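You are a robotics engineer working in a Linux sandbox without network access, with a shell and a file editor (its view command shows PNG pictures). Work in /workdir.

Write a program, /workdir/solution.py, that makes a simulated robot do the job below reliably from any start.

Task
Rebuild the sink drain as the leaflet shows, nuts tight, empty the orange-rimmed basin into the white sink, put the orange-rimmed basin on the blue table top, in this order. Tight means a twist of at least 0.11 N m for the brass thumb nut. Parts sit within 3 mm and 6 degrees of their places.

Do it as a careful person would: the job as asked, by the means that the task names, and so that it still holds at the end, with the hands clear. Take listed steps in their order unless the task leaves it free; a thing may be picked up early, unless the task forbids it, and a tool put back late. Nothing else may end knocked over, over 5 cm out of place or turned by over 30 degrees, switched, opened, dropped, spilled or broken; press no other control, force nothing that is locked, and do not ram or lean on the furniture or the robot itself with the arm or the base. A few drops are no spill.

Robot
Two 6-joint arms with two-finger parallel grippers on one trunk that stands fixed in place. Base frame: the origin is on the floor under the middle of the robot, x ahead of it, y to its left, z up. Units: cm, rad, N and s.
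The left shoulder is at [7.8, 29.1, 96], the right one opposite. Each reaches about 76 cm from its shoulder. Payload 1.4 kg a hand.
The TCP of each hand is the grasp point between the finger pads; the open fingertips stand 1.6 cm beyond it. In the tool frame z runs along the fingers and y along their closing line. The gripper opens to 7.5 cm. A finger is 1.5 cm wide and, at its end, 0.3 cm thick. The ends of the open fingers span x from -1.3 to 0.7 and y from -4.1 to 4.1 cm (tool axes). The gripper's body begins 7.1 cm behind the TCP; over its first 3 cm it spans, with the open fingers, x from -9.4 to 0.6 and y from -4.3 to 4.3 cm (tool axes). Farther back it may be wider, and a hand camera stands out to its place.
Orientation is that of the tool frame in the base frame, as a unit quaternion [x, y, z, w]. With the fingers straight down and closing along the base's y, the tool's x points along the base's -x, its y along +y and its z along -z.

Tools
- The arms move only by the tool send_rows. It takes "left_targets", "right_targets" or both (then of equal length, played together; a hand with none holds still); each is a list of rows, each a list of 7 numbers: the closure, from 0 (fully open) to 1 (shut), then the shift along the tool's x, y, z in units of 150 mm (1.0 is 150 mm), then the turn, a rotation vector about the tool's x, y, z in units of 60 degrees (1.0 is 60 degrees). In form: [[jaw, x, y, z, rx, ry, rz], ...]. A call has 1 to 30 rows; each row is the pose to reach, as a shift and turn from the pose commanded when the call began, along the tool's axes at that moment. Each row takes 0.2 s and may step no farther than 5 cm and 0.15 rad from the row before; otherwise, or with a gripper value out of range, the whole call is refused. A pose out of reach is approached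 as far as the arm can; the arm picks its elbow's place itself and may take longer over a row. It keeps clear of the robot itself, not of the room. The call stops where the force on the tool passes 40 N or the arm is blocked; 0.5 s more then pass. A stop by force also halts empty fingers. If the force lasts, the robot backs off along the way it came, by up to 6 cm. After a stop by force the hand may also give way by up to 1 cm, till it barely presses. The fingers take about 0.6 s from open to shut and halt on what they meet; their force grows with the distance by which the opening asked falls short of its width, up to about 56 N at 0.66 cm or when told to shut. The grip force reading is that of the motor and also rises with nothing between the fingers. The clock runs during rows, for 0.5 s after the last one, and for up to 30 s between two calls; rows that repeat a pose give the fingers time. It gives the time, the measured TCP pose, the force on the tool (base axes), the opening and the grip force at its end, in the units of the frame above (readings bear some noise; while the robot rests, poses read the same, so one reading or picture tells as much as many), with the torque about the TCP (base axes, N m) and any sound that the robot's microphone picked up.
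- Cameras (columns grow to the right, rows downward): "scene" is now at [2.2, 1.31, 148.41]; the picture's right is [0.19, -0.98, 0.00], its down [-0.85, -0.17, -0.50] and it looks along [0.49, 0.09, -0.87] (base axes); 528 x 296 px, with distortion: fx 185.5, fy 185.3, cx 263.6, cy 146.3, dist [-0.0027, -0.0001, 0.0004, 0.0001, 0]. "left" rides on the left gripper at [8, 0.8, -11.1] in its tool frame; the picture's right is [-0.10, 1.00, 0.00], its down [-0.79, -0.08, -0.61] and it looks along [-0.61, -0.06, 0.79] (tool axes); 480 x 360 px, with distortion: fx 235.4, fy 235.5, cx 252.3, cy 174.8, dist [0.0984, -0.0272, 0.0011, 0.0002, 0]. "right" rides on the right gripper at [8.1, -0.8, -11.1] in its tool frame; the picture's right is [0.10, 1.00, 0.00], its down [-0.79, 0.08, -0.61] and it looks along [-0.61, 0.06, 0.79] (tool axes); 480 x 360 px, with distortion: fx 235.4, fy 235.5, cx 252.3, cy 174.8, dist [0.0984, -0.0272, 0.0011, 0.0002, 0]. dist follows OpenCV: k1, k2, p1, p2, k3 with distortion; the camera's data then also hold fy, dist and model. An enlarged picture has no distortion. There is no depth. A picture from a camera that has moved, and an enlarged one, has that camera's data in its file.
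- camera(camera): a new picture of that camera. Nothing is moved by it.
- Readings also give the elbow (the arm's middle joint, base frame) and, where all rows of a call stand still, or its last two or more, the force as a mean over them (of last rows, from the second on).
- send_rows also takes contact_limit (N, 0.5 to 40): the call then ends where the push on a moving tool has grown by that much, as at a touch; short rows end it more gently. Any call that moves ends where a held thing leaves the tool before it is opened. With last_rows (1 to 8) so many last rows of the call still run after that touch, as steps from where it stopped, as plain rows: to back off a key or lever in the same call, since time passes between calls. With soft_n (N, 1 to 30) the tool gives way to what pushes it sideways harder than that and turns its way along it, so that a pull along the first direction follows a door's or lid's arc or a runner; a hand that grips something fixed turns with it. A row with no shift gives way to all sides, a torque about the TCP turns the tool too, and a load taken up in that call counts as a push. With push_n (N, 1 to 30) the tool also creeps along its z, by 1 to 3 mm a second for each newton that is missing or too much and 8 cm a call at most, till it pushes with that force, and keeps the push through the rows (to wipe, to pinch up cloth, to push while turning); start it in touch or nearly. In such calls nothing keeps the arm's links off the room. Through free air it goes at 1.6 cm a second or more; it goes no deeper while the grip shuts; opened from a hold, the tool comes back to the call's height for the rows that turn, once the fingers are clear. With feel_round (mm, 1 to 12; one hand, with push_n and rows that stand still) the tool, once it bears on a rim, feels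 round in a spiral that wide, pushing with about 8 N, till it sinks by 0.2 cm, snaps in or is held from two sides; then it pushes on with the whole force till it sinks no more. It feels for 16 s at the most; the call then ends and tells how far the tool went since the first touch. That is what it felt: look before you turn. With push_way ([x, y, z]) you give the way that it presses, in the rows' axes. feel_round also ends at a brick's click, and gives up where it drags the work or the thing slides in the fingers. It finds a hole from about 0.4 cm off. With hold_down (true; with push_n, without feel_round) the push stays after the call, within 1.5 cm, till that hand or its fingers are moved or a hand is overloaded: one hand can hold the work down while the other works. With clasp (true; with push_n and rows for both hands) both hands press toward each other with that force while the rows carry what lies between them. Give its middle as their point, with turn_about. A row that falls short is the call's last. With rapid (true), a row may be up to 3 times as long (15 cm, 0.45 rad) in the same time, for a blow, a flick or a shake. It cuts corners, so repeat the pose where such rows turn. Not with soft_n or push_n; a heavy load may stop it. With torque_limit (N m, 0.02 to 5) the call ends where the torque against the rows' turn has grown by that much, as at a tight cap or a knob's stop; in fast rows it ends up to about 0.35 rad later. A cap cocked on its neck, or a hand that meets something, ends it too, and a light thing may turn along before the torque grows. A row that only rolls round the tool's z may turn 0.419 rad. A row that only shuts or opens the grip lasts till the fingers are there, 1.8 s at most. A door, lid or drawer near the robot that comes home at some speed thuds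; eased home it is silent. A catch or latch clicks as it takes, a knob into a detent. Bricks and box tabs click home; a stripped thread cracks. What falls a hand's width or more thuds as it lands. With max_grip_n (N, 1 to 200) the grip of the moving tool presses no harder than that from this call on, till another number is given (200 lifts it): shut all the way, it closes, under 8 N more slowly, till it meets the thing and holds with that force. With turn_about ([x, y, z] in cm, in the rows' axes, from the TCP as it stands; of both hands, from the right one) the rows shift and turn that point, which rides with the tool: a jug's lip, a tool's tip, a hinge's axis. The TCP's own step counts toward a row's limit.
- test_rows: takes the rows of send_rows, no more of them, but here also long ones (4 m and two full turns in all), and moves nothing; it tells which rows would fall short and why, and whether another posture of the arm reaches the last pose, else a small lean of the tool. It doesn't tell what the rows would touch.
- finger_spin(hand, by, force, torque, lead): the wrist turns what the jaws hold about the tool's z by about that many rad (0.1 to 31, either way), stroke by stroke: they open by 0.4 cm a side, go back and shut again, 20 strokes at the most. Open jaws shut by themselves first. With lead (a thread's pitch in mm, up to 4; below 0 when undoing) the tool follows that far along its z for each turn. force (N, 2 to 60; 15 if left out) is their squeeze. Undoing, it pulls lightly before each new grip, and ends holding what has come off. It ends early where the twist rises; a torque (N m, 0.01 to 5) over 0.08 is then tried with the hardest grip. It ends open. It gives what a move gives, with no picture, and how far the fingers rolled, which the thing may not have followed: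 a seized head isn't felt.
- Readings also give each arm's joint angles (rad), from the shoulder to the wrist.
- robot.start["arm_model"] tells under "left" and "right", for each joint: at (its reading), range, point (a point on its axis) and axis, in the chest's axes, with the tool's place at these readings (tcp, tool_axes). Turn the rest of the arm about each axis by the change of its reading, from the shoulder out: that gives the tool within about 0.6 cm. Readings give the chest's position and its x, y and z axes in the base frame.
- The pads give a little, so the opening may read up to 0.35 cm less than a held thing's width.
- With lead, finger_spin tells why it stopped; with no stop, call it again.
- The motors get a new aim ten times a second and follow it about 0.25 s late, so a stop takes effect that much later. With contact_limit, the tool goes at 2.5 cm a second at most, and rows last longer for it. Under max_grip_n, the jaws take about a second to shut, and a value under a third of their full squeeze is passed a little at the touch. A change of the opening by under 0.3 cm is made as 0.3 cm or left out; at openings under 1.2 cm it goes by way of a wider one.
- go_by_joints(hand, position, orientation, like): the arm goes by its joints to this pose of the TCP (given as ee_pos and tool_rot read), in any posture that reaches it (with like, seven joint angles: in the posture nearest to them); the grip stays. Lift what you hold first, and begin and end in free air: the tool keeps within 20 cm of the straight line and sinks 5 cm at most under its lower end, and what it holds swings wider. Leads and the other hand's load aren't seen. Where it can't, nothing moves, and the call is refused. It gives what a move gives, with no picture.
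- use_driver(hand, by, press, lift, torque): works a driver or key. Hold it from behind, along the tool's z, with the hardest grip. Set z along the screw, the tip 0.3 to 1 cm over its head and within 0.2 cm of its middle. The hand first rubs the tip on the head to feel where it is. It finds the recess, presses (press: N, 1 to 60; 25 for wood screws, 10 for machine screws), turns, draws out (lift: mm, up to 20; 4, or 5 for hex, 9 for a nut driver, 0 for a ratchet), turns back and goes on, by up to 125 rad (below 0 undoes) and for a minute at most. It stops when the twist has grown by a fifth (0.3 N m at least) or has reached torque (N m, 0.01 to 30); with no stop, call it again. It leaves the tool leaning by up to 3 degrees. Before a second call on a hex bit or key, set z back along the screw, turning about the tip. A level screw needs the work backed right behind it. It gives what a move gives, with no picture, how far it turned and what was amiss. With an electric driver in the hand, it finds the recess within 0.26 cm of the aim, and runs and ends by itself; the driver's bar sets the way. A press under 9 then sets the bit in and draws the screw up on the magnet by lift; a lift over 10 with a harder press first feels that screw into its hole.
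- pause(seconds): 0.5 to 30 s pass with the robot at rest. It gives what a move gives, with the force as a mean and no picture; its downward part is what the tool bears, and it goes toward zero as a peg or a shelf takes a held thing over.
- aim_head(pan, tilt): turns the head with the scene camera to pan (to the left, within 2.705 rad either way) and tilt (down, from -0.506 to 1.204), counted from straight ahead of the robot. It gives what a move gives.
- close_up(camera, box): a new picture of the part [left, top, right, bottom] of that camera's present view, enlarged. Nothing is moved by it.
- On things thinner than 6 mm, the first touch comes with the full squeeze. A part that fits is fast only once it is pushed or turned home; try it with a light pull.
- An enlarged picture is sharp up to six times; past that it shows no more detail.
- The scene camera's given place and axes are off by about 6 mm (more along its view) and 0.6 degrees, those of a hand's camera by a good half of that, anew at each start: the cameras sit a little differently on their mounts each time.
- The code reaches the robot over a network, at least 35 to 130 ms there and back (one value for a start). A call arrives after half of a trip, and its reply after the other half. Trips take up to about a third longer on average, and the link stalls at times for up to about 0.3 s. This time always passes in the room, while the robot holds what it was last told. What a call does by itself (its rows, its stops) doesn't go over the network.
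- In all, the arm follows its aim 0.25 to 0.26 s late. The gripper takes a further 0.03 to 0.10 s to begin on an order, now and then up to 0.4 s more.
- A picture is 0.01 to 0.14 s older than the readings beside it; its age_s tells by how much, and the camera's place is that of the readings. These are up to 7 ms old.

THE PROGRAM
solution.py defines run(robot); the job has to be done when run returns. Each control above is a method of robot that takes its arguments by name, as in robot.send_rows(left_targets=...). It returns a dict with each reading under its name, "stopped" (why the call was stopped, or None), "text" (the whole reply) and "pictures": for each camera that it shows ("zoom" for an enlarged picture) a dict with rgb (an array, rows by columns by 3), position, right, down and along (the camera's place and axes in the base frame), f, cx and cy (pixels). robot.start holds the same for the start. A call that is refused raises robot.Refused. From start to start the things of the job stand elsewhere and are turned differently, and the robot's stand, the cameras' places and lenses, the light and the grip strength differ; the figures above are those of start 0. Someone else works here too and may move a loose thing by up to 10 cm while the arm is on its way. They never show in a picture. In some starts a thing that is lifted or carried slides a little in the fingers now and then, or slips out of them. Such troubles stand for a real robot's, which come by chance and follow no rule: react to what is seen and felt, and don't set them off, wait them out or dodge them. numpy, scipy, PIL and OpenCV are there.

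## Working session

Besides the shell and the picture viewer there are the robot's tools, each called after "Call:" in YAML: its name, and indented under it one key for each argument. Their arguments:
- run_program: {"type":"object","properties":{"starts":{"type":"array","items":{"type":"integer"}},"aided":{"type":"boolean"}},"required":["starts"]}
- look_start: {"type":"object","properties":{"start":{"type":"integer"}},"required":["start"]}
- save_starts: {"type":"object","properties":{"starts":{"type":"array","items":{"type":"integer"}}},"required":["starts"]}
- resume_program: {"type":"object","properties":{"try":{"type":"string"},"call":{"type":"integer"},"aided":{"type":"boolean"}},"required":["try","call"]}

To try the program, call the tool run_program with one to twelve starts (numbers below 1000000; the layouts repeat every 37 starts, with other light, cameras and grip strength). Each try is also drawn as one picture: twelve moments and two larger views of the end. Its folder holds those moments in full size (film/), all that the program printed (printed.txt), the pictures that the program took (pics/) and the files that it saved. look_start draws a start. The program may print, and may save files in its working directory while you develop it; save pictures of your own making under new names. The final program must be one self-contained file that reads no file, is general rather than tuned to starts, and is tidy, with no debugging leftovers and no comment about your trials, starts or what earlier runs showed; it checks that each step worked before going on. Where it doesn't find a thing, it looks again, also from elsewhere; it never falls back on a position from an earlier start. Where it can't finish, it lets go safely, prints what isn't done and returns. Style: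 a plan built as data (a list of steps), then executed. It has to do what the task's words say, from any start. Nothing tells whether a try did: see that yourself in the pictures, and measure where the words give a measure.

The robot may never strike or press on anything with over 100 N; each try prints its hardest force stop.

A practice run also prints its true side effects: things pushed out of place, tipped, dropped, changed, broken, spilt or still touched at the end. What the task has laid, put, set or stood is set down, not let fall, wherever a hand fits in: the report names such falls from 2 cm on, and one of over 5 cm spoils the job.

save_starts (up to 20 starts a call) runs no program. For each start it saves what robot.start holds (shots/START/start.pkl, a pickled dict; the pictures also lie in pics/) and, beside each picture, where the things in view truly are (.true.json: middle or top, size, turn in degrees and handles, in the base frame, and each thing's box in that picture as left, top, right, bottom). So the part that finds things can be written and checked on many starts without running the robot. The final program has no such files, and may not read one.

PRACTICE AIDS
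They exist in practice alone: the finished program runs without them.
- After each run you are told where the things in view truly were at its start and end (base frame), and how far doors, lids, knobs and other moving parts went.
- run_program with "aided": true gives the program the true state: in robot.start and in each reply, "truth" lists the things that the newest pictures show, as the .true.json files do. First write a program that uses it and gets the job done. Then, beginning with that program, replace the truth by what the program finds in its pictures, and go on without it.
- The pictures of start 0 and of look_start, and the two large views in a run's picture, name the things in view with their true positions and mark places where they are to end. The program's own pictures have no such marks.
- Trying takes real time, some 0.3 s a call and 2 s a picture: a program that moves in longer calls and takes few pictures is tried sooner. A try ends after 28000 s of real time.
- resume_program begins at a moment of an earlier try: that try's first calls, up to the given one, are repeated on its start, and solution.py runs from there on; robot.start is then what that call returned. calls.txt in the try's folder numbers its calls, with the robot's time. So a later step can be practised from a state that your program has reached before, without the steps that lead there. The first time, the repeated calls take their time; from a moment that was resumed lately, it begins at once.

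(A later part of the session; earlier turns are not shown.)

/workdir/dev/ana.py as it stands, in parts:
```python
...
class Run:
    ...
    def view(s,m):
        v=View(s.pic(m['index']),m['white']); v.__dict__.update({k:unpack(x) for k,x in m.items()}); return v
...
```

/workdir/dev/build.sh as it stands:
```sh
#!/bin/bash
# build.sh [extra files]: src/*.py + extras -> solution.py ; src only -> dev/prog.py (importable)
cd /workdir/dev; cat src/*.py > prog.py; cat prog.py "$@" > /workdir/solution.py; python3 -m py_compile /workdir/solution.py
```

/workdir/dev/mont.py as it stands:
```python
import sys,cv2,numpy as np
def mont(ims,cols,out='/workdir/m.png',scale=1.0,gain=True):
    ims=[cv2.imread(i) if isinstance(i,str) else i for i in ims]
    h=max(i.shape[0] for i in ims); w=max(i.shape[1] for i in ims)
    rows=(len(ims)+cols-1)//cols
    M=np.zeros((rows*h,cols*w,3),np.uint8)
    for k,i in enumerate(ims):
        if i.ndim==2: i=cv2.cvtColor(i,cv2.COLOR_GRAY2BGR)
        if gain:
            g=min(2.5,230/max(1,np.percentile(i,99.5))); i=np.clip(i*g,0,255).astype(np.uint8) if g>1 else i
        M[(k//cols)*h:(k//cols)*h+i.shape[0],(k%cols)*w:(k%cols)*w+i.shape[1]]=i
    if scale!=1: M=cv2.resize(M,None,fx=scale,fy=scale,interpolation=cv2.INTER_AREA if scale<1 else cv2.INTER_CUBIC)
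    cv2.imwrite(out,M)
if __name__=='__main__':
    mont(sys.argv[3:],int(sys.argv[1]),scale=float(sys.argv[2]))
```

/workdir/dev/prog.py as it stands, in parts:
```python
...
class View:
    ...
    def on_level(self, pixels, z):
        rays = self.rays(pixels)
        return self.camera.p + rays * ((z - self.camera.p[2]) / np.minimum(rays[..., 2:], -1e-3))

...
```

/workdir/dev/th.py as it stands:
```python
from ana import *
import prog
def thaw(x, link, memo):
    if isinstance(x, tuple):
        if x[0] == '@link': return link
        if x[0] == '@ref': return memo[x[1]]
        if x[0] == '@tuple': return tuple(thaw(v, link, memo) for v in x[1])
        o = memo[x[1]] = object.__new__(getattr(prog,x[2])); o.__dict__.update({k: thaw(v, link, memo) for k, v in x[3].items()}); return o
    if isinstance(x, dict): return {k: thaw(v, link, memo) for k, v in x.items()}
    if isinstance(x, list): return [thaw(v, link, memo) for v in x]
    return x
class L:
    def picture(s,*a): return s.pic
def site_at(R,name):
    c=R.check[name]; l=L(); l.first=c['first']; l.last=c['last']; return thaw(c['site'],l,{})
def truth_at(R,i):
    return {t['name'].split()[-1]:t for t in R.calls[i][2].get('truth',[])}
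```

```bash
cd /workdir; grep -v "fit#" runs/043_start9/lines.txt | awk '/===== put in the trap/,0' | cut -c1-200 | head -24; echo; grep -v "fit#" runs/043_start11/lines.txt | awk '/===== put in the float/,0' | cut -c1-200 | head -16
```

```text
[44 82s p19] ===== put in the trap cup
[47 90s p20] survey grate[37.  35.9] sieve[40.6 10.1] funnel[45.2 23.9] cup[21.  32.6] ring[27.6 11.3] ball[20.5 11.9] nut[25.4 19.4] nut[28.  27.2] cup[20.7 32.9 76. ] y-152.0 t0
[47 90s p20] > take  cup 3 [ 36.96 -10.11  67.  ]
[47 90s p20] < best_hand  cup P[21.   32.59 74.  ] t0.00 [ 36.96 -10.11  67.  ] = (L (2.19 -0.43 0.10))  cup[20.7 32.9 76. ] y-152.0 t0
[49 95s p21] < sight_part L cup P[21.   32.59 74.  ] t0.00 1.00 = None  cup[20.7 32.9 76. ] y-152.0 t0
[49 95s p21] TROUBLE the cup is not where it was seen cup[20.7 32.9 76. ] y-152.0 t0
[49 95s p21] > let_go  L 83.20
[50 96s p21] < let_go = None  cup[20.7 32.9 76. ] y-152.0 t0
[50 96s p21] > let_go  R 96.40
[50 96s p21] < let_go = None  cup[20.7 32.9 76. ] y-152.0 t0
[52 99s p22] survey grate[37.  35.9] sieve[40.6 10.1] funnel[45.2 23.9] cup[21.  32.6] ring[27.6 11.3] ball[20.5 12. ] nut[25.4 19.4] nut[28.  27.2] cup[20.7 32.9 76. ] y-152.0 t0
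[52 99s p22] > take  cup 3 [ 36.96 -10.11  67.  ]
[52 99s p22] < best_hand  cup P[20.96 32.6  74.  ] t0.00 [ 36.96 -10.11  67.  ] = (L (2.25 -0.43 0.10))  cup[20.7 32.9 76. ] y-152.0 t0
[54 104s p23] < sight_part L cup P[20.96 32.6  74.  ] t0.00 1.00 = None  cup[20.7 32.9 76. ] y-152.0 t0
[54 104s p23] TROUBLE the cup is not where it was seen cup[20.7 32.9 76. ] y-152.0 t0
[54 104s p23] > let_go  L 83.20
[55 105s p23] < let_go = None  cup[20.7 32.9 76. ] y-152.0 t0
[55 105s p23] > let_go  R 96.40
[55 105s p23] < let_go = None  cup[20.7 32.9 76. ] y-152.0 t0
[57 109s p24] survey grate[37.  35.9] sieve[40.6 10.1] funnel[45.3 23.9] cup[21.  32.6] ring[27.6 11.3] ball[20.4 12. ] nut[25.4 19.4] nut[28.  27.2] cup[20.7 32.9 76. ] y-152.0 t0
[57 109s p24] > take  cup 3 [ 36.96 -10.11  67.  ]
[57 109s p24] < best_hand  cup P[21.04 32.61 74.  ] t0.00 [ 36.96 -10.11  67.  ] = (L (2.15 -0.43 0.10))  cup[20.7 32.9 76. ] y-152.0 t0
[59 113s p25] < sight_part L cup P[21.04 32.61 74.  ] t0.00 1.00 = None  cup[20.7 32.9 76. ] y-152.0 t0
[59 113s p25] TROUBLE the cup is not where it was seen cup[20.7 32.9 76. ] y-152.0 t0

[77 133s p24] ===== put in the float ball
[80 140s p25] survey grate[50.5 23.6] sieve[44.  13.9] funnel[28.2 17.8] ring[51.5 44.4] ball[22. 18.] nut[23.9 34.6] nut[34.8 21.5] ball[21.4 16.  75.1] y162.0 t0
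[80 140s p25] > take  ball 4 [42.39 -8.35 67.  ]
[80 140s p25] < best_hand  ball P[22.02 17.99 74.  ] t0.00 [42.39 -8.35 67.  ] = (R (0.32 0.05 0.45))  ball[21.4 16.  75.1] y162.0 t0
[83 154s p26] < sight_part R ball P[22.02 17.99 74.  ] t0.00 1.00 = None  ball[21.4 16.  75.1] y162.0 t0
[83 154s p26] TROUBLE the ball is not where it was seen ball[21.4 16.  75.1] y162.0 t0
[83 154s p26] > let_go  L 96.40
[83 154s p26] < let_go = None  ball[21.4 16.  75.1] y162.0 t0
[83 154s p26] > let_go  R 81.40
[84 155s p26] < let_go = None  ball[21.4 16.  75.1] y162.0 t0
[87 163s p27] survey grate[50.5 23.6] sieve[44.  13.9] funnel[28.2 17.8] ring[51.5 44.4] ball[22. 18.] nut[23.9 34.6] nut[34.8 21.5] ball[21.4 16.  75.1] y162.0 t0
[87 163s p27] > take  ball 4 [42.39 -8.35 67.  ]
[87 163s p27] < best_hand  ball P[22.01 17.97 74.  ] t0.00 [42.39 -8.35 67.  ] = (R (0.32 0.05 0.45))  ball[21.4 16.  75.1] y162.0 t0
[90 176s p28] < sight_part R ball P[22.01 17.97 74.  ] t0.00 1.00 = None  ball[21.4 16.  75.1] y162.0 t0
[90 176s p28] TROUBLE the ball is not where it was seen ball[21.4 16.  75.1] y162.0 t0
[90 176s p28] > let_go  L 96.40
```

```bash
cd /workdir && grep -v "fit#" runs/043_start3/lines.txt | awk '/===== put on the grate/,0' | cut -c1-220 | head -70
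```

```text
[478 660s p77] ===== put on the grate
[480 666s p78] survey grate[59.2 50.4] nut[32.2 47.9] nut[49.1 45.4] grate[59.8 49.7 75.1] y-81.0 t0
[480 666s p78] > take  grate 0 [46.92  5.68 67.  ]
[480 666s p78] < best_hand  grate P[59.25 50.45 74.  ] t0.00 [46.92  5.68 67.  ] = (L (0.10 0.77 0.45))  grate[59.8 49.7 75.1] y-81.0 t0
[482 673s p79] < find_holes p79 P[59.36 51.14 74.16] t0.02 = -1.41  grate[59.8 49.7 75.1] y-81.0 t0
[482 673s p79] < sight_part L grate P[59.25 50.45 74.  ] t0.00 1.00 = P[59.36 51.14 74.16] t0.02  grate[59.8 49.7 75.1] y-81.0 t0
[482 673s p79] < best_hand  grate P[59.36 51.14 74.16] t0.00 [46.92  5.68 67.  ] = (L (0.12 0.18 0.45))  grate[59.8 49.7 75.1] y-81.0 t0
[484 676s p80] < find_holes p80 P[59.45 51.12 74.2 ] t0.02 = -1.41  grate[59.8 49.7 75.1] y-81.0 t0
[484 676s p80] < sight_part L grate P[59.36 51.14 74.16] t0.00 1.00 = P[59.45 51.12 74.2 ] t0.02  grate[59.8 49.7 75.1] y-81.0 t0
[485 677s p80] creep l tip [59.47 51.8  79.12] miss [-0.05 -0.09 -0.52] F [-0.  0. -0.] gap 3.00  grate[59.8 49.7 75.1] y-81.0 t0
[486 678s p80] creep l tip [59.6  51.47 77.98] miss [-0.09  0.02 -0.18] F [-1. -1.  0.] gap 3.00  grate[59.8 49.7 75.1] y-81.0 t0
[487 679s p80] creep l tip [59.66 51.31 77.35] miss [-0.08 -0.01 -0.15] F [-3. -0. -0.] gap 3.00  grate[59.8 49.7 75.1] y-81.0 t0
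[488 679s p81] < find_holes p81 P[59.49 50.92 74.18] t0.02 = -1.41  grate[59.8 49.7 75.1] y-81.0 t0
[488 679s p81] < sight_part L grate P[59.45 51.12 74.2 ] t0.02 0.30 = P[59.49 50.92 74.18] t0.02  grate[59.8 49.7 75.1] y-81.0 t0
[489 680s p81] creep l tip [59.76 50.95 76.92] miss [-0.09  0.01 -0.25] F [-0.  0.  1.] gap 3.00  grate[59.8 49.7 75.1] y-81.0 t0
[490 681s p81] creep l tip [59.65 50.91 75.78] miss [0.02 0.05 0.15] F [ 3.  1. -0.] gap 3.00  grate[59.8 49.7 75.1] y-81.0 t0
[491 682s p81] creep l tip [59.64 50.89 75.14] miss [0.03 0.07 0.04] F [-2.  0.  1.] gap 3.00  grate[59.8 49.7 75.1] y-81.0 t0
[492 683s p81] set_gap l 0.60 -> 1.37 45N grate[59.8 49.7 75.1] y-81.0 t0
[494 685s p82] < find_holes p82 P[58.94 50.71 75.07] t0.02 -1.41 = -1.41  grate[59.3 49.5 75.9] y-81.0 t2
[494 685s p82] sight_held True p82 moved [0.07 0.   0.01] held [59.01 50.69 75.03] ax[ 1.4 -0.2] yaw -81.0 grate[59.3 49.5 75.9] y-81.0 t2
[494 685s p82] < take = L  grate[59.3 49.5 75.9] y-81.0 t2
[494 685s p82] > lower_in  L [0. 0. 0.] 0.02 -0.40
[496 691s p82] creep l tip [47.48  6.4  71.49] miss [ 0.03 -0.07 -0.14] F [-1. -1.  1.] gap 1.37 held [47.28  6.4  70.49] ax[0.1 0.1] grate[47.3  5.7 71.4] y-90.0 t1
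[497 692s p82] creep l tip [47.28  6.2  70.78] miss [ 0.13 -0.05 -0.03] F [-1.  1.  0.] gap 1.37 held [47.08  6.21 69.78] ax[0.4 0. ] grate[47.1  5.5 70.7] y-90.0 t1
[498 692s p83] < find_holes p83 P[47.04  6.23 69.82] t0.01 -1.57 = None  grate[47.1  5.5 70.7] y-90.0 t1
[498 692s p83] sight_held True p83 moved [0.02 0.   0.01] held [47.07  6.21 69.76] ax[0.5 0.1] yaw -90.1 grate[47.1  5.5 70.7] y-90.0 t1
[498 692s p83] < sight_drain  L p83 [46.92  5.68 67.  ] = [46.85  5.7  67.04]  grate[47.1  5.5 70.7] y-90.0 t1
[499 693s p83] creep l tip [47.2   5.96 70.34] miss [ 0.04  0.03 -0.02] F [-0.  0.  0.] gap 1.37 held [46.99  5.97 69.32] ax[ 0.2 -0. ] grate[47.   5.3 70.2] y-90.0 t1
[500 694s p83] creep l tip [47.2   5.91 69.95] miss [-0.05 -0.06 -0.04] F [-0. -1.  1.] gap 1.37 held [46.99  5.92 68.93] ax[0.2 0.1] grate[47.   5.2 69.8] y-90.0 t1
[501 694s p84] < find_holes p84 P[46.97  5.9  69.01] t0.01 -1.57 = -1.51  grate[47.   5.2 69.8] y-90.0 t1
[501 694s p84] sight_held True p84 moved [ 0.   -0.01 -0.02] held [46.98  5.91 68.94] ax[0.3 0.1] yaw -86.8 grate[47.   5.2 69.8] y-90.0 t1
[501 694s p84] < sight_drain  L p84 [46.85  5.7  67.04] = [46.81  5.69 67.1 ]  grate[47.   5.2 69.8] y-90.0 t1
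[502 696s p84] creep l tip [47.18  5.63 69.76] miss [-0.15  0.05 -0.15] F [-0.  1.  1.] gap 1.37 held [46.97  5.64 68.75] ax[-0.1  0.1] grate[47.   5.  69.6] y-93.0 t0
[503 696s p84] creep l tip [47.09  5.72 69.13] miss [-0.07 -0.05 -0.03] F [-1.  1.  1.] gap 1.37 held [46.88  5.74 68.12] ax[-0.1 -0. ] grate[46.9  5.  69. ] y-93.0 t0
[504 698s p84] creep l tip [47.55  5.46 69.12] miss [-0.55  0.21 -1.01] F [-1.  0.  3.] gap 1.37 held [47.36  5.47 68.11] ax[-1.1  0.4] grate[47.4  4.8 69. ] y-93.0 t1
[504 698s p84] > feel_in L f 1.01
[508 709s p84] < feel_in = False  grate[47.4  4.5 69. ] y-94.0 t1
[509 710s p84] TROUBLE the grate does not go in grate[46.9  4.9 71. ] y-94.0 t0
[509 710s p84] > let_go  R 96.40
[509 710s p84] < let_go = None  grate[46.9  4.9 71. ] y-94.0 t0
[509 710s p84] > lower_in  L [0. 0. 0.] -0.04 -0.40
[511 712s p84] creep l tip [47.51  6.37 71.58] miss [ 0.01 -0.06 -0.22] F [0. 0. 0.] gap 1.37 held [47.3   6.39 70.57] ax[-0.  -0.1] grate[47.3  5.7 71.5] y-94.0 t0
[512 713s p84] creep l tip [47.41  6.17 70.89] miss [ 0.01 -0.03 -0.13] F [0. 1. 0.] gap 1.37 held [47.2   6.19 69.88] ax[-0.  0.] grate[47.2  5.5 70.8] y-94.0 t1
[513 713s p85] < find_holes p85 P[47.19  6.18 69.97] t0.01 -1.57 = -1.58  grate[47.2  5.5 70.8] y-94.0 t1
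[513 713s p85] sight_held True p85 moved [-0.   -0.    0.01] held [47.21  6.18 69.87] ax[-0.1  0.3] yaw -90.3 grate[47.2  5.5 70.8] y-94.0 t1
[513 713s p85] < sight_drain  L p85 [46.92  5.68 67.  ] = [46.84  5.68 67.05]  grate[47.2  5.5 70.8] y-94.0 t1
[514 714s p85] creep l tip [47.21  5.89 70.27] miss [0.02 0.07 0.05] F [-2.  2.  1.] gap 1.37 held [47.    5.9  69.25] ax[ 0.3 -0.1] grate[47.   5.2 70.2] y-94.0 t0
[515 715s p85] creep l tip [47.1   5.77 69.92] miss [0.04 0.04 0.  ] F [-0.  1. -1.] gap 1.37 held [46.89  5.79 68.9 ] ax[ 0.3 -0.1] grate[47.   5.1 69.8] y-94.0 t0
[516 715s p86] < find_holes p86 P[46.88  5.76 69.01] t0.00 -1.58 = -1.57  grate[46.9  5.1 69.8] y-94.0 t0
[516 715s p86] sight_held True p86 moved [ 0.   -0.01 -0.02] held [46.88  5.78 68.92] ax[ 0.3 -0.1] yaw -90.2 grate[46.9  5.1 69.8] y-94.0 t0
[516 715s p86] < sight_drain  L p86 [46.84  5.68 67.05] = [46.83  5.66 67.05]  grate[46.9  5.1 69.8] y-94.0 t0
[517 716s p86] creep l tip [47.01  5.79 69.48] miss [ 0.05 -0.15  0.08] F [-4.  2.  1.] gap 1.37 held [46.78  5.81 68.47] ax[ 0.5 -0.2] grate[46.8  5.1 69.4] y-94.0 t1
[518 717s p86] creep l tip [47.01  5.62 69.11] miss [ 0.05  0.02 -0.05] F [-1.  2.  1.] gap 1.37 held [46.78  5.64 68.1 ] ax[ 0.5 -0.1] grate[46.8  4.9 69. ] y-94.0 t1
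[519 718s p86] creep l tip [47.01  5.6  69.02] miss [ 0.05  0.04 -0.96] F [-4.  2.  6.] gap 1.37 held [46.78  5.62 68.01] ax[ 0.5 -0.1] grate[46.9  4.9 69. ] y-94.0 t1
[519 718s p86] > feel_in L f 0.96
[523 729s p86] < feel_in = False  grate[47.8  4.1 69. ] y-94.0 t1
[524 730s p86] TROUBLE the grate does not go in grate[47.2  4.5 71. ] y-94.0 t0
[524 730s p86] > let_go  R 96.40
[524 730s p86] < let_go = None  grate[47.2  4.5 71. ] y-94.0 t0
[524 730s p86] > set_aside  L [46.92  5.68 67.  ]
[524 730s p86] < best_hand  grate P[35.02  5.68 67.  ] t0.00 [46.92  5.68 67.  ] = (R (0.18 1.89 0.35))  grate[47.2  4.5 71. ] y-94.0 t0
[524 730s p86] < best_hand  grate P[36.62 11.63 67.  ] t0.00 [46.92  5.68 67.  ] = (R (0.10 1.54 0.35))  grate[47.2  4.5 71. ] y-94.0 t0
[524 730s p86] < best_hand  grate P[36.62 -0.27 67.  ] t0.00 [46.92  5.68 67.  ] = (L (0.12 -1.38 0.35))  grate[47.2  4.5 71. ] y-94.0 t0
[526 737s p87] < find_holes p87 P[37.07  0.17 69.37] t0.01 -2.90 = None  grate[37.1 -0.4 70.1] y-170.0 t1
[526 737s p87] sight_held True p87 moved [-0.01  0.    0.  ] held [37.03  0.2  69.31] ax[0.5 0.1] yaw -166.5 grate[37.1 -0.4 70.1] y-170.0 t1
[527 738s p87] creep l tip [36.95 -0.27 69.62] miss [-0.09  0.02 -0.22] F [-1.  0. -0.] gap 1.37 held [36.92 -0.07 68.62] ax[-0.   0.1] grate[37.  -0.6 69.4] y-170.0 t1
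[528 739s p87] creep l tip [36.61 -0.31 68.72] miss [ 0.11 -0.1  -0.02] F [-1.  1.  1.] gap 1.37 held [36.58 -0.1  67.72] ax[ 0.1 -0.1] grate[36.6 -0.6 68.5] y-170.0 t1
[529 740s p87] creep l tip [36.49 -0.38 68.19] miss [ 0.17 -0.1   0.06] F [-1.  1.  0.] gap 1.37 held [36.45 -0.17 67.19] ax[ 0.2 -0.2] grate[36.5 -0.7 68. ] y-170.0 t1
[530 741s p87] creep l tip [36.82 -0.65 68.1 ] miss [-0.17  0.18 -0.25] F [-2.  2.  2.] gap 1.37 held [36.79 -0.45 67.1 ] ax[-0.1  0.3] grate[36.8 -1.  67.9] y-170.0 t0
[530 741s p87] > let_go  L 72.20
```

```bash
cd /workdir/dev && ./build.sh && cat src/b_vision.py
```

```text
# ------------------------------------------------------------------ pictures

class View:
    """A picture with its camera's pose and lens."""

    def __init__(self, picture, white=None):
        self.raw = cv2.GaussianBlur(picture["rgb"].astype(np.float32), (0, 0), 0.9)
        self.height, self.width = self.raw.shape[:2]
        axes = np.array([picture["right"], picture["down"], picture["along"]], float).T
        self.read = Pose(picture["position"], Rotation.from_matrix(axes).as_matrix())
        self.camera = self.read
        self.focal = np.array([picture["f"], picture.get("fy", picture["f"])], float)
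        self.middle = np.array([picture["cx"], picture["cy"]], float)
        self.distortion = np.array(picture.get("dist", np.zeros(5)), float)
        self.joints = self.tool = self.solids = None
        self.balance(np.full(3, 170.0) if white is None else white)

    def balance(self, white):
        self.image = ((self.raw + 3) / white).astype(np.float32)

    def pixels(self, points):
        inside = (np.asarray(points, float) - self.camera.p) @ self.camera.R
        depth = np.maximum(inside[..., 2], 1e-3)
        x, y = inside[..., 0] / depth, inside[..., 1] / depth
        r = np.minimum(x * x + y * y, 2.5)
        k1, k2, p1, p2, k3 = self.distortion
        grow = 1 + r * (k1 + r * (k2 + r * k3))
        return np.stack([x * grow + 2 * p1 * x * y + p2 * (r + 2 * x * x),
                         y * grow + 2 * p2 * x * y + p1 * (r + 2 * y * y)], -1) * self.focal + self.middle

    def rays(self, pixels):
        pixels = np.asarray(pixels, float)
        plain = ((pixels - self.middle) / self.focal).reshape(-1, 1, 2)
        if self.distortion.any():
            plain = cv2.undistortPoints(plain, np.eye(3), self.distortion)
        rays = np.c_[plain.reshape(-1, 2), np.ones(len(plain))] @ self.camera.R.T
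        return rays.reshape(pixels.shape[:-1] + (3,))

    def on_level(self, pixels, z):
        rays = self.rays(pixels)
        return self.camera.p + rays * ((z - self.camera.p[2]) / np.minimum(rays[..., 2:], -1e-3))

    def colours(self, pixels):
        grid = np.asarray(pixels, np.float32)
        flat = grid if grid.ndim == 3 else grid.reshape(1, -1, 2)
        found = cv2.remap(self.image, flat[..., 0], flat[..., 1], cv2.INTER_LINEAR, borderMode=cv2.BORDER_REPLICATE)
        return found.reshape(grid.shape[:-1] + (3,))

    def within(self, pixels, border=2):
        u, v = pixels[..., 0], pixels[..., 1]
        return (u >= border) & (v >= border) & (u < self.width - 1 - border) & (v < self.height - 1 - border)

    def sees(self, points):
        """Which points lie in the picture, and not behind the camera's own hand."""
        seen = self.within(self.pixels(points))
        if self.solids is not None:
            to_tool = self.tool.inverse()
            seen &= ~hidden_by(self.solids, to_tool(self.camera.p), to_tool(points))
        return seen

    def scale(self, point):
        """Pixels for each cm at that point."""
        return self.focal[0] / max(1.0, (point - self.camera.p) @ self.camera.axis)

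    def box_round(self, points, zoom=6.0):
        """The box to enlarge to have these points in it."""
        pixels = self.pixels(points)
        size = np.array([self.width, self.height], float)
        low, high = np.clip(pixels.min(0), 0, size), np.clip(pixels.max(0), 0, size)
        half = size / 2 * np.clip(((high - low) / size).max(), 1 / zoom, 1)
        middle = np.clip((low + high) / 2, half, size - half)
        return [float(x) for x in np.r_[middle - half, middle + half]]


def hue(colours):
    """Redness and blueness against green, and brightness, of white-balanced colours."""
    red, green, blue = colours[..., 0], colours[..., 1], colours[..., 2]
    return np.log(red / green), np.log(blue / green), (red + green + blue) / 3


def looks_like(kind, colours):
    """From 0 to 1, how well the colours suit that kind of thing."""
    red, blue, bright = hue(colours)
    if kind == "cup":
        return ramp(red, -0.33, -0.55) * ramp(blue, 0.25, 0.1)
    if kind == "funnel":
        return ramp(blue, 0.3, 0.45)
    if kind == "sieve":
        return ramp(blue, -0.35, -0.6) * ramp(red, 0.6, 0.45)
    if kind == "nut":
        return ramp(blue, -0.12, -0.3) * ramp(red, 0.6, 0.45)
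    if kind in ("ball", "basin"):
        return ramp(red, 0.3, 0.55)
    if kind == "grate":
        return ramp(blue, -0.02, -0.07) * ramp(blue, -0.45, -0.3) * ramp(bright, 0.25, 0.4) * ramp(np.abs(red), 0.2, 0.12)
    if kind == "ring":
        return ramp(bright, 0.34, 0.22) * ramp(np.abs(red), 0.35, 0.22) * ramp(np.abs(blue), 0.35, 0.22)
    return ramp(np.abs(red), 0.22, 0.14) * ramp(np.abs(blue), 0.22, 0.14)


# ------------------------------------------------------------------ fitting round things to a picture

@dataclass(frozen=True)
class Rim:
    """A circle of a thing; its own surface lies inside (1) or outside (-1) of it."""
    radius: float
    z: float
    solid: int = 1
    arc: str = "all"        # or the half that is "near" to or "far" from the camera


RIMS = {
    "cup": [Rim(2.01, 4.0), Rim(1.755, 4.0, -1)],
    "ball": [],
    "ring": [Rim(2.9, 0.13, 1, "near"), Rim(2.89, 0.67, 1, "far"), Rim(2.44, 0.77, -1, "near"),
             Rim(2.4, 0.03, -1, "far")],
    "funnel": [Rim(2.89, 3.4), Rim(2.2, 3.4, -1), Rim(2.89, 2.7, 1, "near")],
    "sieve": [Rim(2.9, 1.5), Rim(1.78, 1.5, -1), Rim(2.89, 0.98, 1, "near")],
    "grate": [Rim(4.7, 0.3), Rim(4.7, 0.02, 1, "near")],
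    "nut": [Rim(0.88, 1.4), Rim(0.26, 1.4, -1), Rim(0.885, 0.0, 1, "near")],
    "basin": [Rim(14.25, 11.5), Rim(12.85, 10.15, -1, "far")],
    "drain": [Rim(FLANGE_RADIUS, 0.0), Rim(4.82, -0.08), Rim(3.03, -0.62)],
    "flange": [Rim(FLANGE_RADIUS, 0.0)],
}


@dataclass
class Fit:
    pose: Pose
    support: float          # the share of the visible outline at which an edge was found
    seen: float             # the share of the outline that is visible
    weight: np.ndarray      # what the edges tell of place and tilt, as an information matrix
    error: float

    def good(self, support=0.6, seen=0.3):
        return self.support >= support and self.seen >= seen


def outline(kind, pose, eye):
    """Points of the thing's edges, tangents and directions into its surface, in its own frame."""
    eye = pose.inverse()(eye)
    if kind == "ball":
        sight = eye - BALL_RADIUS * UP
        ring = circle(1.0) @ swing(UP, unit(sight)).T
        sine = BALL_RADIUS / norm(sight)
        points = BALL_RADIUS * (UP + ring * np.sqrt(1 - sine ** 2) + unit(sight) * sine)
        return points, np.cross(unit(sight), ring), -ring
    points, tangents, inward = [], [], []
    for rim in RIMS[kind]:
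        out = circle(1.0, n=int(np.clip(24 + 16 * rim.radius, 24, 120)))
        facing = out @ eye - rim.radius
        out = out[{"all": np.ones(len(out), bool), "near": facing > 0.5, "far": facing < -0.5}[rim.arc]]
        points.append(out * rim.radius + rim.z * UP)
        tangents.append(np.cross(UP, out))
        inward.append(-rim.solid * out)
    return np.vstack(points), np.vstack(tangents), np.vstack(inward)


def edge_strengths(view, kind, pixels, normals, reach):
    """Along each outward normal: how much each place looks like the thing's edge, and the gradient."""
    steps = np.arange(-reach - 2.5, reach + 2.6, 0.5)
    places = pixels[:, None] + normals[:, None] * steps[None, :, None]
    colours = view.colours(places)
    inner, outer = colours[:, :-10], colours[:, 10:]
    gradient = np.linalg.norm(colours[:, 6:-4] - colours[:, 4:-6], axis=-1)
    contrast = gradient / (np.linalg.norm(inner + outer, axis=-1) / 2 + 0.15)
    strength = np.tanh(contrast / 0.04) * looks_like(kind, inner) * view.within(places[:, 5:-5])
    ratio = outer.sum(-1) / inner.sum(-1)
    if kind in ("drain", "flange"):
        strength *= ramp(ratio, 1.0, 1.06) * looks_like(kind, outer)
    elif kind == "ring":
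        strength *= ramp(ratio, 1.15, 1.5)
    elif kind == "ball":
        strength *= 1 - 0.9 * looks_like(kind, outer)
    peak = np.zeros(gradient.shape, bool)
    peak[:, 1:-1] = (gradient[:, 1:-1] >= gradient[:, :-2]) & (gradient[:, 1:-1] > gradient[:, 2:])
    before, after = np.roll(gradient, 1, 1), np.roll(gradient, -1, 1)
    fine = 0.25 * np.clip((before - after) / np.minimum(before - 2 * gradient + after, -1e-9), -1, 1)
    return strength * peak, steps[5:-5] + fine


def fit(view, kind, guess, spread, tilt=0.02, mask=None, pivot=None):
    """Find the pose of a round thing near a guess; spread and tilt, about its foot or a pivot, say how far off that may be."""
    sigma = np.r_[np.broadcast_to(spread, 3), np.broadcast_to(tilt, 2)]
    dice = np.random.default_rng(0)
    state = np.zeros(5)

    def posed(x):
        return guess.turned(turn(guess.R @ [x[3], x[4], 0]), pivot).shifted(x[:3])

    pivot = guess.p if pivot is None else pivot
    first = float(np.clip(2.5 * max(sigma[:3].max(), sigma[3:].max() * norm(guess.p - pivot)) * view.scale(guess.p), 4, 40))
    result = Fit(guess, 0.0, 0.0, np.zeros((5, 5)), np.inf)
    for stage, reach in enumerate((first, max(4.0, first / 3), 3.0, 2.0)):
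        pose = posed(state)
        points, tangents, inward = outline(kind, pose, view.camera.p)
        seen = view.sees(pose(points))
        if mask is not None:
            seen &= mask(pose(points))
        if seen.sum() < 8:
            return result
        points, tangents, inward = points[seen], tangents[seen], inward[seen]
        pixels = view.pixels(pose(points))
        normals = unit(view.pixels(pose(points + 0.01 * tangents)) - pixels)[:, ::-1] * [1, -1]
        normals *= -np.sign(((view.pixels(pose(points + 0.01 * inward)) - pixels) * normals).sum(1))[:, None]
        slope = np.stack([((view.pixels(posed(state + 1e-3 * e)(points)) - pixels) * normals).sum(1)
                          for e in np.eye(5)], 1) * 1e3 * sigma
        strength, offset = edge_strengths(view, kind, pixels, normals, np.ceil(reach))
        rows, columns = np.nonzero(strength > 0.15)
        if len(rows) < 6:
            return result
        prior, step = state / sigma, np.zeros(5)
        if stage < 2:
            odds = strength[rows, columns] ** 2
            picks = dice.choice(len(rows), (600, 4), p=odds / odds.sum())
            a, b = slope[rows[picks]], offset[rows[picks], columns[picks]]
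            steps = np.linalg.solve(a.transpose(0, 2, 1) @ a + 0.3 * np.eye(5),
                                    a.transpose(0, 2, 1) @ b[..., None] - 0.3 * prior[:, None])[..., 0]
            steps[0] = 0
            near = np.max([np.roll(strength, k, 1) * np.exp(-(k / 4.0) ** 2) for k in range(-6, 7)], 0)
            index = np.round(2 * (steps @ slope.T + np.ceil(reach))).astype(int)
            inside = (index >= 0) & (index < near.shape[1])
            score = (near[np.arange(len(near)), np.clip(index, 0, near.shape[1] - 1)] * inside).sum(1)
            step = steps[np.argmax(score - 0.7 * ((steps + prior) ** 2).sum(1))]
        for width in (2.0, 1.5, 1.0, 1.0, 0.8):
            pull = strength * np.exp(-0.5 * ((offset - (slope @ step)[:, None]) / width) ** 2)
            best = pull.argmax(1)
            weight, wanted = pull[np.arange(len(pull)), best], offset[np.arange(len(pull)), best]
            information = slope.T @ (slope * weight[:, None])
            step = np.linalg.solve(information + np.eye(5), slope.T @ (weight * wanted) - prior)
        state = state + step * sigma
    miss = np.abs(wanted - slope @ step)
    found = (weight > 0.15) & (miss < 1.2)
    return Fit(posed(state), float(found.mean()), float(seen.mean()), information / np.outer(sigma, sigma),
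               float(np.median(miss[found])) if found.any() else np.inf)


# ------------------------------------------------------------------ finding things in a picture

# the height at which a thing shows its colour, between which radii, and from where on it must not
PATCHES = {"cup": (2.6, 0, 1.7, 3.7), "ball": (1.1, 0, 0.8, 1.7), "ring": (0.5, 2.4, 2.9, 3.5),
           "funnel": (3.0, 0, 2.5, 3.9), "sieve": (1.4, 1.9, 2.7, 3.5), "grate": (0.3, 3.5, 4.5, 5.2),
           "nut": (0.9, 0, 0.7, 1.5), "basin": (11.3, 13.3, 14.1, 16.5)}


def grid(low, high, z, step):
    x, y = np.meshgrid(np.arange(low[0], high[0], step), np.arange(low[1], high[1], step), indexing="ij")
    return np.stack([x, y, np.full(x.shape, z)], -1)


def patch_scores(view, kind, places):
    """For each place of a grid, up to 1, how well the picture shows such a thing standing there."""
    z, inner, outer, beyond = PATCHES[kind]
    step = places[1, 0, 0] - places[0, 0, 0]
    seen = view.sees(places.reshape(-1, 3) + z * UP).reshape(places.shape[:2]).astype(np.float32)
    colours = view.colours(view.pixels(places + z * UP))
    like = looks_like(kind, colours)
    if kind == "ring":
        red, _, bright = hue(colours)
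        around = cv2.GaussianBlur(np.log(bright) * seen, (0, 0), 1.5 / step) / (cv2.GaussianBlur(seen, (0, 0), 1.5 / step) + 1e-6)
        like = ramp(around - np.log(bright), 0.1, 0.4) * ramp(np.abs(red), 0.45, 0.3)
    steps = np.arange(-int((beyond + 0.7) / step), int((beyond + 0.7) / step) + 1) * step
    radius = np.hypot(*np.meshgrid(steps, steps))

    def mean(low, high, least):
        kernel = ((radius >= low) & (radius <= high)).astype(np.float32)
        total, count = (cv2.filter2D(values.astype(np.float32), -1, kernel, borderType=cv2.BORDER_CONSTANT)
                        for values in (like * seen, seen))
        return total / np.maximum(count, least * kernel.sum())

    scores = mean(inner, outer, 0.6) - 2 * mean(beyond, beyond + 0.7, 0.3)
    return scores - 2 * mean(0, 1.7, 0.3) if kind == "ring" else scores


def best_patch(places, scores):
    """The middle of the best-scoring patch, and its score."""
    best = np.unravel_index(scores.argmax(), scores.shape)
    weights = np.clip(scores - scores[best] + 0.1, 0, None) * (level_distance(places, places[best]) < 1.5)
    return np.tensordot(weights, places, 2) / weights.sum(), float(scores[best])


def find_leaflet(view, drain):
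    """The line x = a y + b on which the white leaflet stands behind the parts, or None."""
    places = grid(drain[:2] + (8, 20), drain[:2] + (34, 44), TABLE_Z, 0.25)[:, ::4]
    pixels = view.pixels(places)
    red, blue, bright = hue(view.colours(pixels))
    white = (np.abs(blue - red) < 0.15) & (blue > -0.1) & (bright > 0.5) & view.within(pixels)
    begins = white[:-4] & white[2:-2] & white[4:]
    feet = np.array([places[column.argmax(), k] for k, column in enumerate(begins.T) if column.any()])
    if len(feet) < 8:
        return None
    lines = [np.polyfit([a[1], b[1]], [a[0], b[0]], 1) for k, a in enumerate(feet) for b in feet[k + 5:]]
    on_line = max((np.abs(np.polyval(line, feet[:, 1]) - feet[:, 0]) < 0.5 for line in lines if abs(line[0]) < 0.5),
                  key=np.sum, default=np.zeros(1))
    return np.polyfit(feet[on_line, 1], feet[on_line, 0], 1) if on_line.sum() >= 8 else None


def finger_corner(view, which, gap):
    """The pixel of the outer corner of a dark finger's end against a brighter ground, or None."""
    ends = view.tool([[0.7, which * (gap / 2 + y), z] for y, z in ((0.3, 1.6), (0.5, 0.1), (0.0, 1.6))])
    corner, back, inner = view.pixels(ends)
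    steps = np.arange(-1.2, 1.2, 0.008) * view.scale(ends[0])
    places = corner + np.stack(np.meshgrid(steps, steps), -1)
    score = 1.0
    for along, other, shares in ((back - corner, inner - corner, np.linspace(0.1, 0.8, 8)),
                                 (inner - corner, back - corner, np.linspace(0.3, 0.7, 3))):
        out = unit(along)[::-1] * [1.2, -1.2]
        out *= -np.sign(out @ other)
        sides = [[hue(view.colours(places + share * along + way * out))[2] for share in shares] for way in (1, -1)]
        score = score * np.clip(np.log(np.divide(*sides)), 0, None).mean(0) * ramp(np.mean(sides[1], 0), 0.9, 0.7)
    if score.max() < 0.02:
        return None
    best = places[np.unravel_index(score.argmax(), score.shape)]
    weights = np.clip(score - 0.8 * score.max(), 0, None) * (np.linalg.norm(places - best, axis=-1) < 4)
    return np.tensordot(weights, places, 2) / weights.sum()


def find_flange(view, around, reach):
    """The middle of a dark disc on the sink's white floor, and that white; None if there is none."""
    step = 0.4
    x, y = np.meshgrid(*[np.arange(-reach - 9, reach + 9, step)] * 2, indexing="ij")
    places = np.stack([x + around[0], y + around[1], np.full(x.shape, FLOOR_Z)], -1)
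    seen = view.sees(places.reshape(-1, 3)).reshape(x.shape).astype(np.float32)
    colours = view.colours(view.pixels(places))
    red, blue, bright = hue(colours)
    level = (np.log(bright) - 2 * np.maximum(0, blue - red - 0.25)).astype(np.float32)
    u, v = np.meshgrid(*[np.arange(-21, 22) * step] * 2, indexing="ij")
    radius, angle = np.hypot(u, v), np.arctan2(v, u)

    def mean(where):
        kernel = (where / where.sum()).astype(np.float32)
        share = cv2.filter2D(seen, -1, kernel, borderType=cv2.BORDER_CONSTANT)
        return cv2.filter2D(level * seen, -1, kernel, borderType=cv2.BORDER_CONSTANT) / (share + 1e-6), share

    contrasts = []
    for k in range(8):
        sector = np.abs(wrap(angle - k * np.pi / 4)) < np.pi / 8
        (inner, inner_seen), (outer, outer_seen) = (mean(sector & (radius > low) & (radius < high))
                                                    for low, high in ((3.8, 5.4), (6.0, 7.6)))
        contrasts.append(np.where(np.minimum(inner_seen, outer_seen) > 0.4, np.minimum(outer - inner, 0.5), 0))
    score = np.sort(contrasts, 0)[1:].mean(0) * (np.maximum(np.abs(x), np.abs(y)) <= reach)
    best = np.unravel_index(score.argmax(), score.shape)
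    if score[best] < 0.2:
        return None
    distance = np.linalg.norm(places - places[best], axis=-1)
    floor = view.pixels(places[(distance > 6.5) & (distance < 9) & (seen > 0)]).round().astype(int)
    whites = view.raw[floor[:, 1], floor[:, 0]] + 3
    return places[best], whites[whites.sum(1) >= np.median(whites.sum(1))].mean(0)


def find_studs(view, drain):
    """The direction in which the drain's two studs stand, or None."""
    angles = np.pi / 2 + np.arange(-0.35, 0.35, 0.005)
    scores = np.zeros(len(angles))
    for way in (0, np.pi):
        feet = drain(STUDS[0, 1] * np.c_[np.cos(angles + way), np.sin(angles + way), 0 * angles])
        across = unit(np.cross(UP, feet - view.camera.p))[:, None]
        middles = feet[:, None] + np.linspace(0.0, 0.8, 9)[:, None] * UP
        seen = view.sees(middles.reshape(-1, 3)).reshape(middles.shape[:2])
        for side in (-1, 1):
            inner, outer = (np.log(hue(view.colours(view.pixels(middles + side * r * across)))[2]) for r in (0.21, 0.29))
            scores += (np.tanh(np.abs(inner - outer) / 0.15) * seen).mean(1)
    return peak(angles, scores) if scores.max() > 1.5 * np.median(scores) else None


def peak(places, scores):
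    """Where the scores are highest, finer than their steps."""
    best = scores.argmax()
    weights = np.clip(scores - (0.8 * scores[best] + 0.2 * np.median(scores)), 0, None)
    weights[np.abs(np.arange(len(scores)) - best) > 12] = 0
    return float(weights @ places / max(weights.sum(), 1e-9))


def find_holes(view, grate, near=None):
    """The direction in which the grate's two holes lie, or None."""
    angles = np.arange(-1.7, 1.7, 0.01) if near is None else near + np.arange(-0.3, 0.3, 0.005)
    scores, count = np.zeros(len(angles)), np.zeros(len(angles))
    for way in (0, np.pi):
        middles = STUDS[0, 1] * np.c_[np.cos(angles + way), np.sin(angles + way), 0 * angles] + 0.16 * UP
        inner, outer = (grate.with_yaw(0.0)(middles[:, None] + shape)
                        for shape in (np.vstack([circle(0.1, n=4), circle(0.22, n=10)]), circle(0.56, 0.14, 14)))
        seen = view.sees(outer.reshape(-1, 3)).reshape(outer.shape[:2]).mean(1) > 0.7
        plate = np.median(view.colours(view.pixels(outer)), 1)
        scores += seen * np.linalg.norm(np.log(view.colours(view.pixels(inner)) / plate[:, None]), axis=-1).mean(1)
        count += seen
    scores /= np.maximum(count, 1) ** 0.5
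    return peak(angles, scores) if scores.max() > max(0.2, 2.5 * np.median(scores)) else None


def find_tabs(view, basin):
    """The direction in which the basin's two orange tabs lie."""
    angles = np.arange(0, np.pi, 0.03)
    turns = angles[:, None] + np.r_[np.linspace(-0.22, 0.22, 9), np.pi + np.linspace(-0.22, 0.22, 9)]
    points = basin + np.stack([15.4 * np.cos(turns), 15.4 * np.sin(turns), np.full(turns.shape, 11.1)], -1)
    seen = view.sees(points.reshape(-1, 3)).reshape(turns.shape)
    scores = (looks_like("basin", view.colours(view.pixels(points))) * seen).sum(1) / np.maximum(seen.sum(1), 9)
    weights = np.clip(scores - 0.8 * scores.max(), 0, None)
    return float(np.angle(weights @ np.exp(2j * angles)) / 2)
```

```bash
cd /workdir/dev && grep "fit#.* p2[13] " ../runs/043_start9/lines.txt | cut -c1-150;  grep "fit#.* p26 " ../runs/043_start11/lines.txt | cut -c1-150; python3 ana.py 43.9 21 1 1.0 && cp ../m.png /tmp/a.png && python3 ana.py 43.11 26 1 1.0 && cp ../m.png /tmp/b.png && python3 mont.py 2 1.0 /tmp/a.png /tmp/b.png
```

```text
      fit#17 p21 cup at [22.85 32.13 74.33] d [ 0.48 -0.09  0.33] tilt [ 0.3 -0.1] sup 0.22 seen 0.69 err 0.35
      fit#18 p21 cup at [22.52 32.1  74.12] d [ 0.15 -0.12  0.12] tilt [ 1.8 -9.8] sup 0.26 seen 0.60 err 0.52
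      fit#19 p23 cup at [22.18 32.29 73.97] d [ 0.08  0.02 -0.03] tilt [-0.  -0.1] sup 0.33 seen 0.80 err 0.22
      fit#20 p23 cup at [22.29 32.2  74.04] d [ 0.19 -0.06  0.04] tilt [-1.8  0.9] sup 0.24 seen 0.80 err 0.29
      fit#29 p26 ball at [22.02 17.99 74.  ] d [0. 0. 0.] tilt [0. 0.] sup 0.00 seen 0.00 err inf
      fit#30 p26 ball at [22.02 17.99 74.  ] d [0. 0. 0.] tilt [0. 0.] sup 0.00 seen 0.00 err inf
```

View /workdir/m.png

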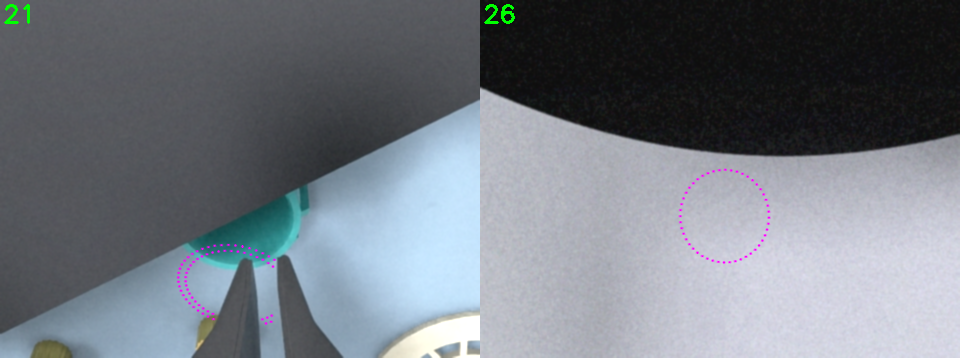

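```bash
cd /workdir/dev && cat > g9.py <<'E'
from th import *
R=Run('43.9')
for i in (21,23,25):
    v=R.view([f for f in R.fits if f['view']['index']==i][0]['view']); im=v.raw.sum(2)
    pts=[]
    for u in (20,100,380,460):
        col=im[:,u]; k=np.argmax(np.diff(col)[5:-5])+5.5; pts.append((u,k))
    print(i,v.camera.p,[v.on_level(np.array([p]),z)[0][0].round(2) for p in pts for z in (85.7,84,74)])
E
python3 g9.py; python3 ana.py 43.3 83:87 2 1.0; grep -v "fit#" ../runs/043_start3/lines.txt | awk '/===== put on the grate/,0' | grep "find_holes\|TROUBLE\|> take" | cut -c1-150 | tail -n +12
```

```text
21 [12.19 38.63 92.69] [np.float64(15.99), np.float64(16.92), np.float64(22.37), np.float64(16.01), np.float64(16.94), np.float64(22.42), np.float64(16.05), np.float64(16.99), np.float64(22.53), np.float64(19.69), np.float64(21.52), np.float64(32.27)]
23 [12.3  38.45 92.77] [np.float64(16.03), np.float64(16.92), np.float64(22.2), np.float64(16.04), np.float64(16.93), np.float64(22.22), np.float64(16.08), np.float64(16.99), np.float64(22.35), np.float64(19.84), np.float64(21.65), np.float64(32.31)]
25 [12.22 38.45 92.56] [np.float64(16.03), np.float64(16.98), np.float64(22.54), np.float64(16.05), np.float64(17.0), np.float64(22.58), np.float64(16.09), np.float64(17.05), np.float64(22.69), np.float64(19.65), np.float64(21.49), np.float64(32.31)]
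[526 737s p87] < find_holes p87 P[37.07  0.17 69.37] t0.01 -2.90 = None  grate[37.1 -0.4 70.1] y-170.0 t1
[532 743s p87] TROUBLE the grate needs another grip grate[36.9 -1.  67.9] y-170.0 t0
[535 750s p88] > take  grate 0 [46.92  5.68 67.  ]
[538 762s p89] < find_holes p89 P[36.82 -0.65 67.09] t0.01 = 0.17  grate[36.9 -1.  67.9] y-170.0 t0
[540 764s p90] < find_holes p90 P[36.76 -0.7  67.1 ] t0.01 = 0.17  grate[36.9 -1.  67.9] y-170.0 t0
[544 767s p91] < find_holes p91 P[36.76 -0.64 67.19] t0.00 = 1.09  grate[36.9 -1.  67.9] y-170.0 t0
[550 772s p92] < find_holes p92 P[36.52 -0.52 68.59] t0.01 1.09 = None  grate[36.6 -0.9 69.3] y-170.0 t1
[554 777s p93] < find_holes p93 P[47.14  6.12 69.86] t0.00 1.57 = None  grate[47.2  5.5 70.7] y-143.0 t0
[557 779s p94] < find_holes p94 P[46.89  5.66 68.93] t0.00 1.57 = None  grate[46.9  5.1 69.8] y-143.0 t0
[565 794s p94] TROUBLE the grate does not go in grate[47.3  4.8 71. ] y-143.0 t0
[569 797s p95] < find_holes p95 P[47.27  6.14 69.91] t0.01 1.57 = None  grate[47.3  5.5 70.8] y-143.0 t0
[572 799s p96] < find_holes p96 P[46.91  5.72 68.92] t0.00 1.57 = None  grate[46.9  5.1 69.8] y-143.0 t0
[580 814s p96] TROUBLE the grate does not go in grate[47.   4.6 71.1] y-143.0 t1
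[582 819s p97] < find_holes p97 P[37.04 -0.06 69.47] t0.00 1.10 = None  grate[37.1 -0.5 70.2] y-170.0 t0
[588 825s p97] TROUBLE the grate needs another grip grate[36.6 -0.8 67.9] y-170.0 t0
[591 832s p98] > take  grate 0 [46.92  5.68 67.  ]
[594 843s p99] < find_holes p99 P[36.51 -0.44 67.11] t0.01 = 0.17  grate[36.6 -0.8 67.9] y-170.0 t0
[596 845s p100] < find_holes p100 P[36.52 -0.47 67.15] t0.01 = 0.17  grate[36.6 -0.8 67.9] y-170.0 t0
[600 848s p101] < find_holes p101 P[36.5  -0.44 67.15] t0.01 = 0.17  grate[36.6 -0.8 67.9] y-170.0 t0
[606 854s p102] < find_holes p102 P[36.3  -0.29 68.76] t0.01 0.16 = 0.19  grate[36.4 -0.7 69.4] y-170.0 t0
[610 860s p103] < find_holes p103 P[47.18  6.2  69.82] t0.01 1.57 = 1.62  grate[47.2  5.5 70.7] y-91.0 t1
[613 862s p104] < find_holes p104 P[47.07  5.91 69.09] t0.00 1.57 = 1.57  grate[47.1  5.2 69.9] y-94.0 t0
[621 878s p104] TROUBLE the grate does not go in grate[47.1  4.7 70.9] y-94.0 t1
[623 882s p105] < find_holes p105 P[37.17  0.08 69.51] t0.00 0.25 = 0.25  grate[37.3 -0.3 70.2] y-169.0 t0
```

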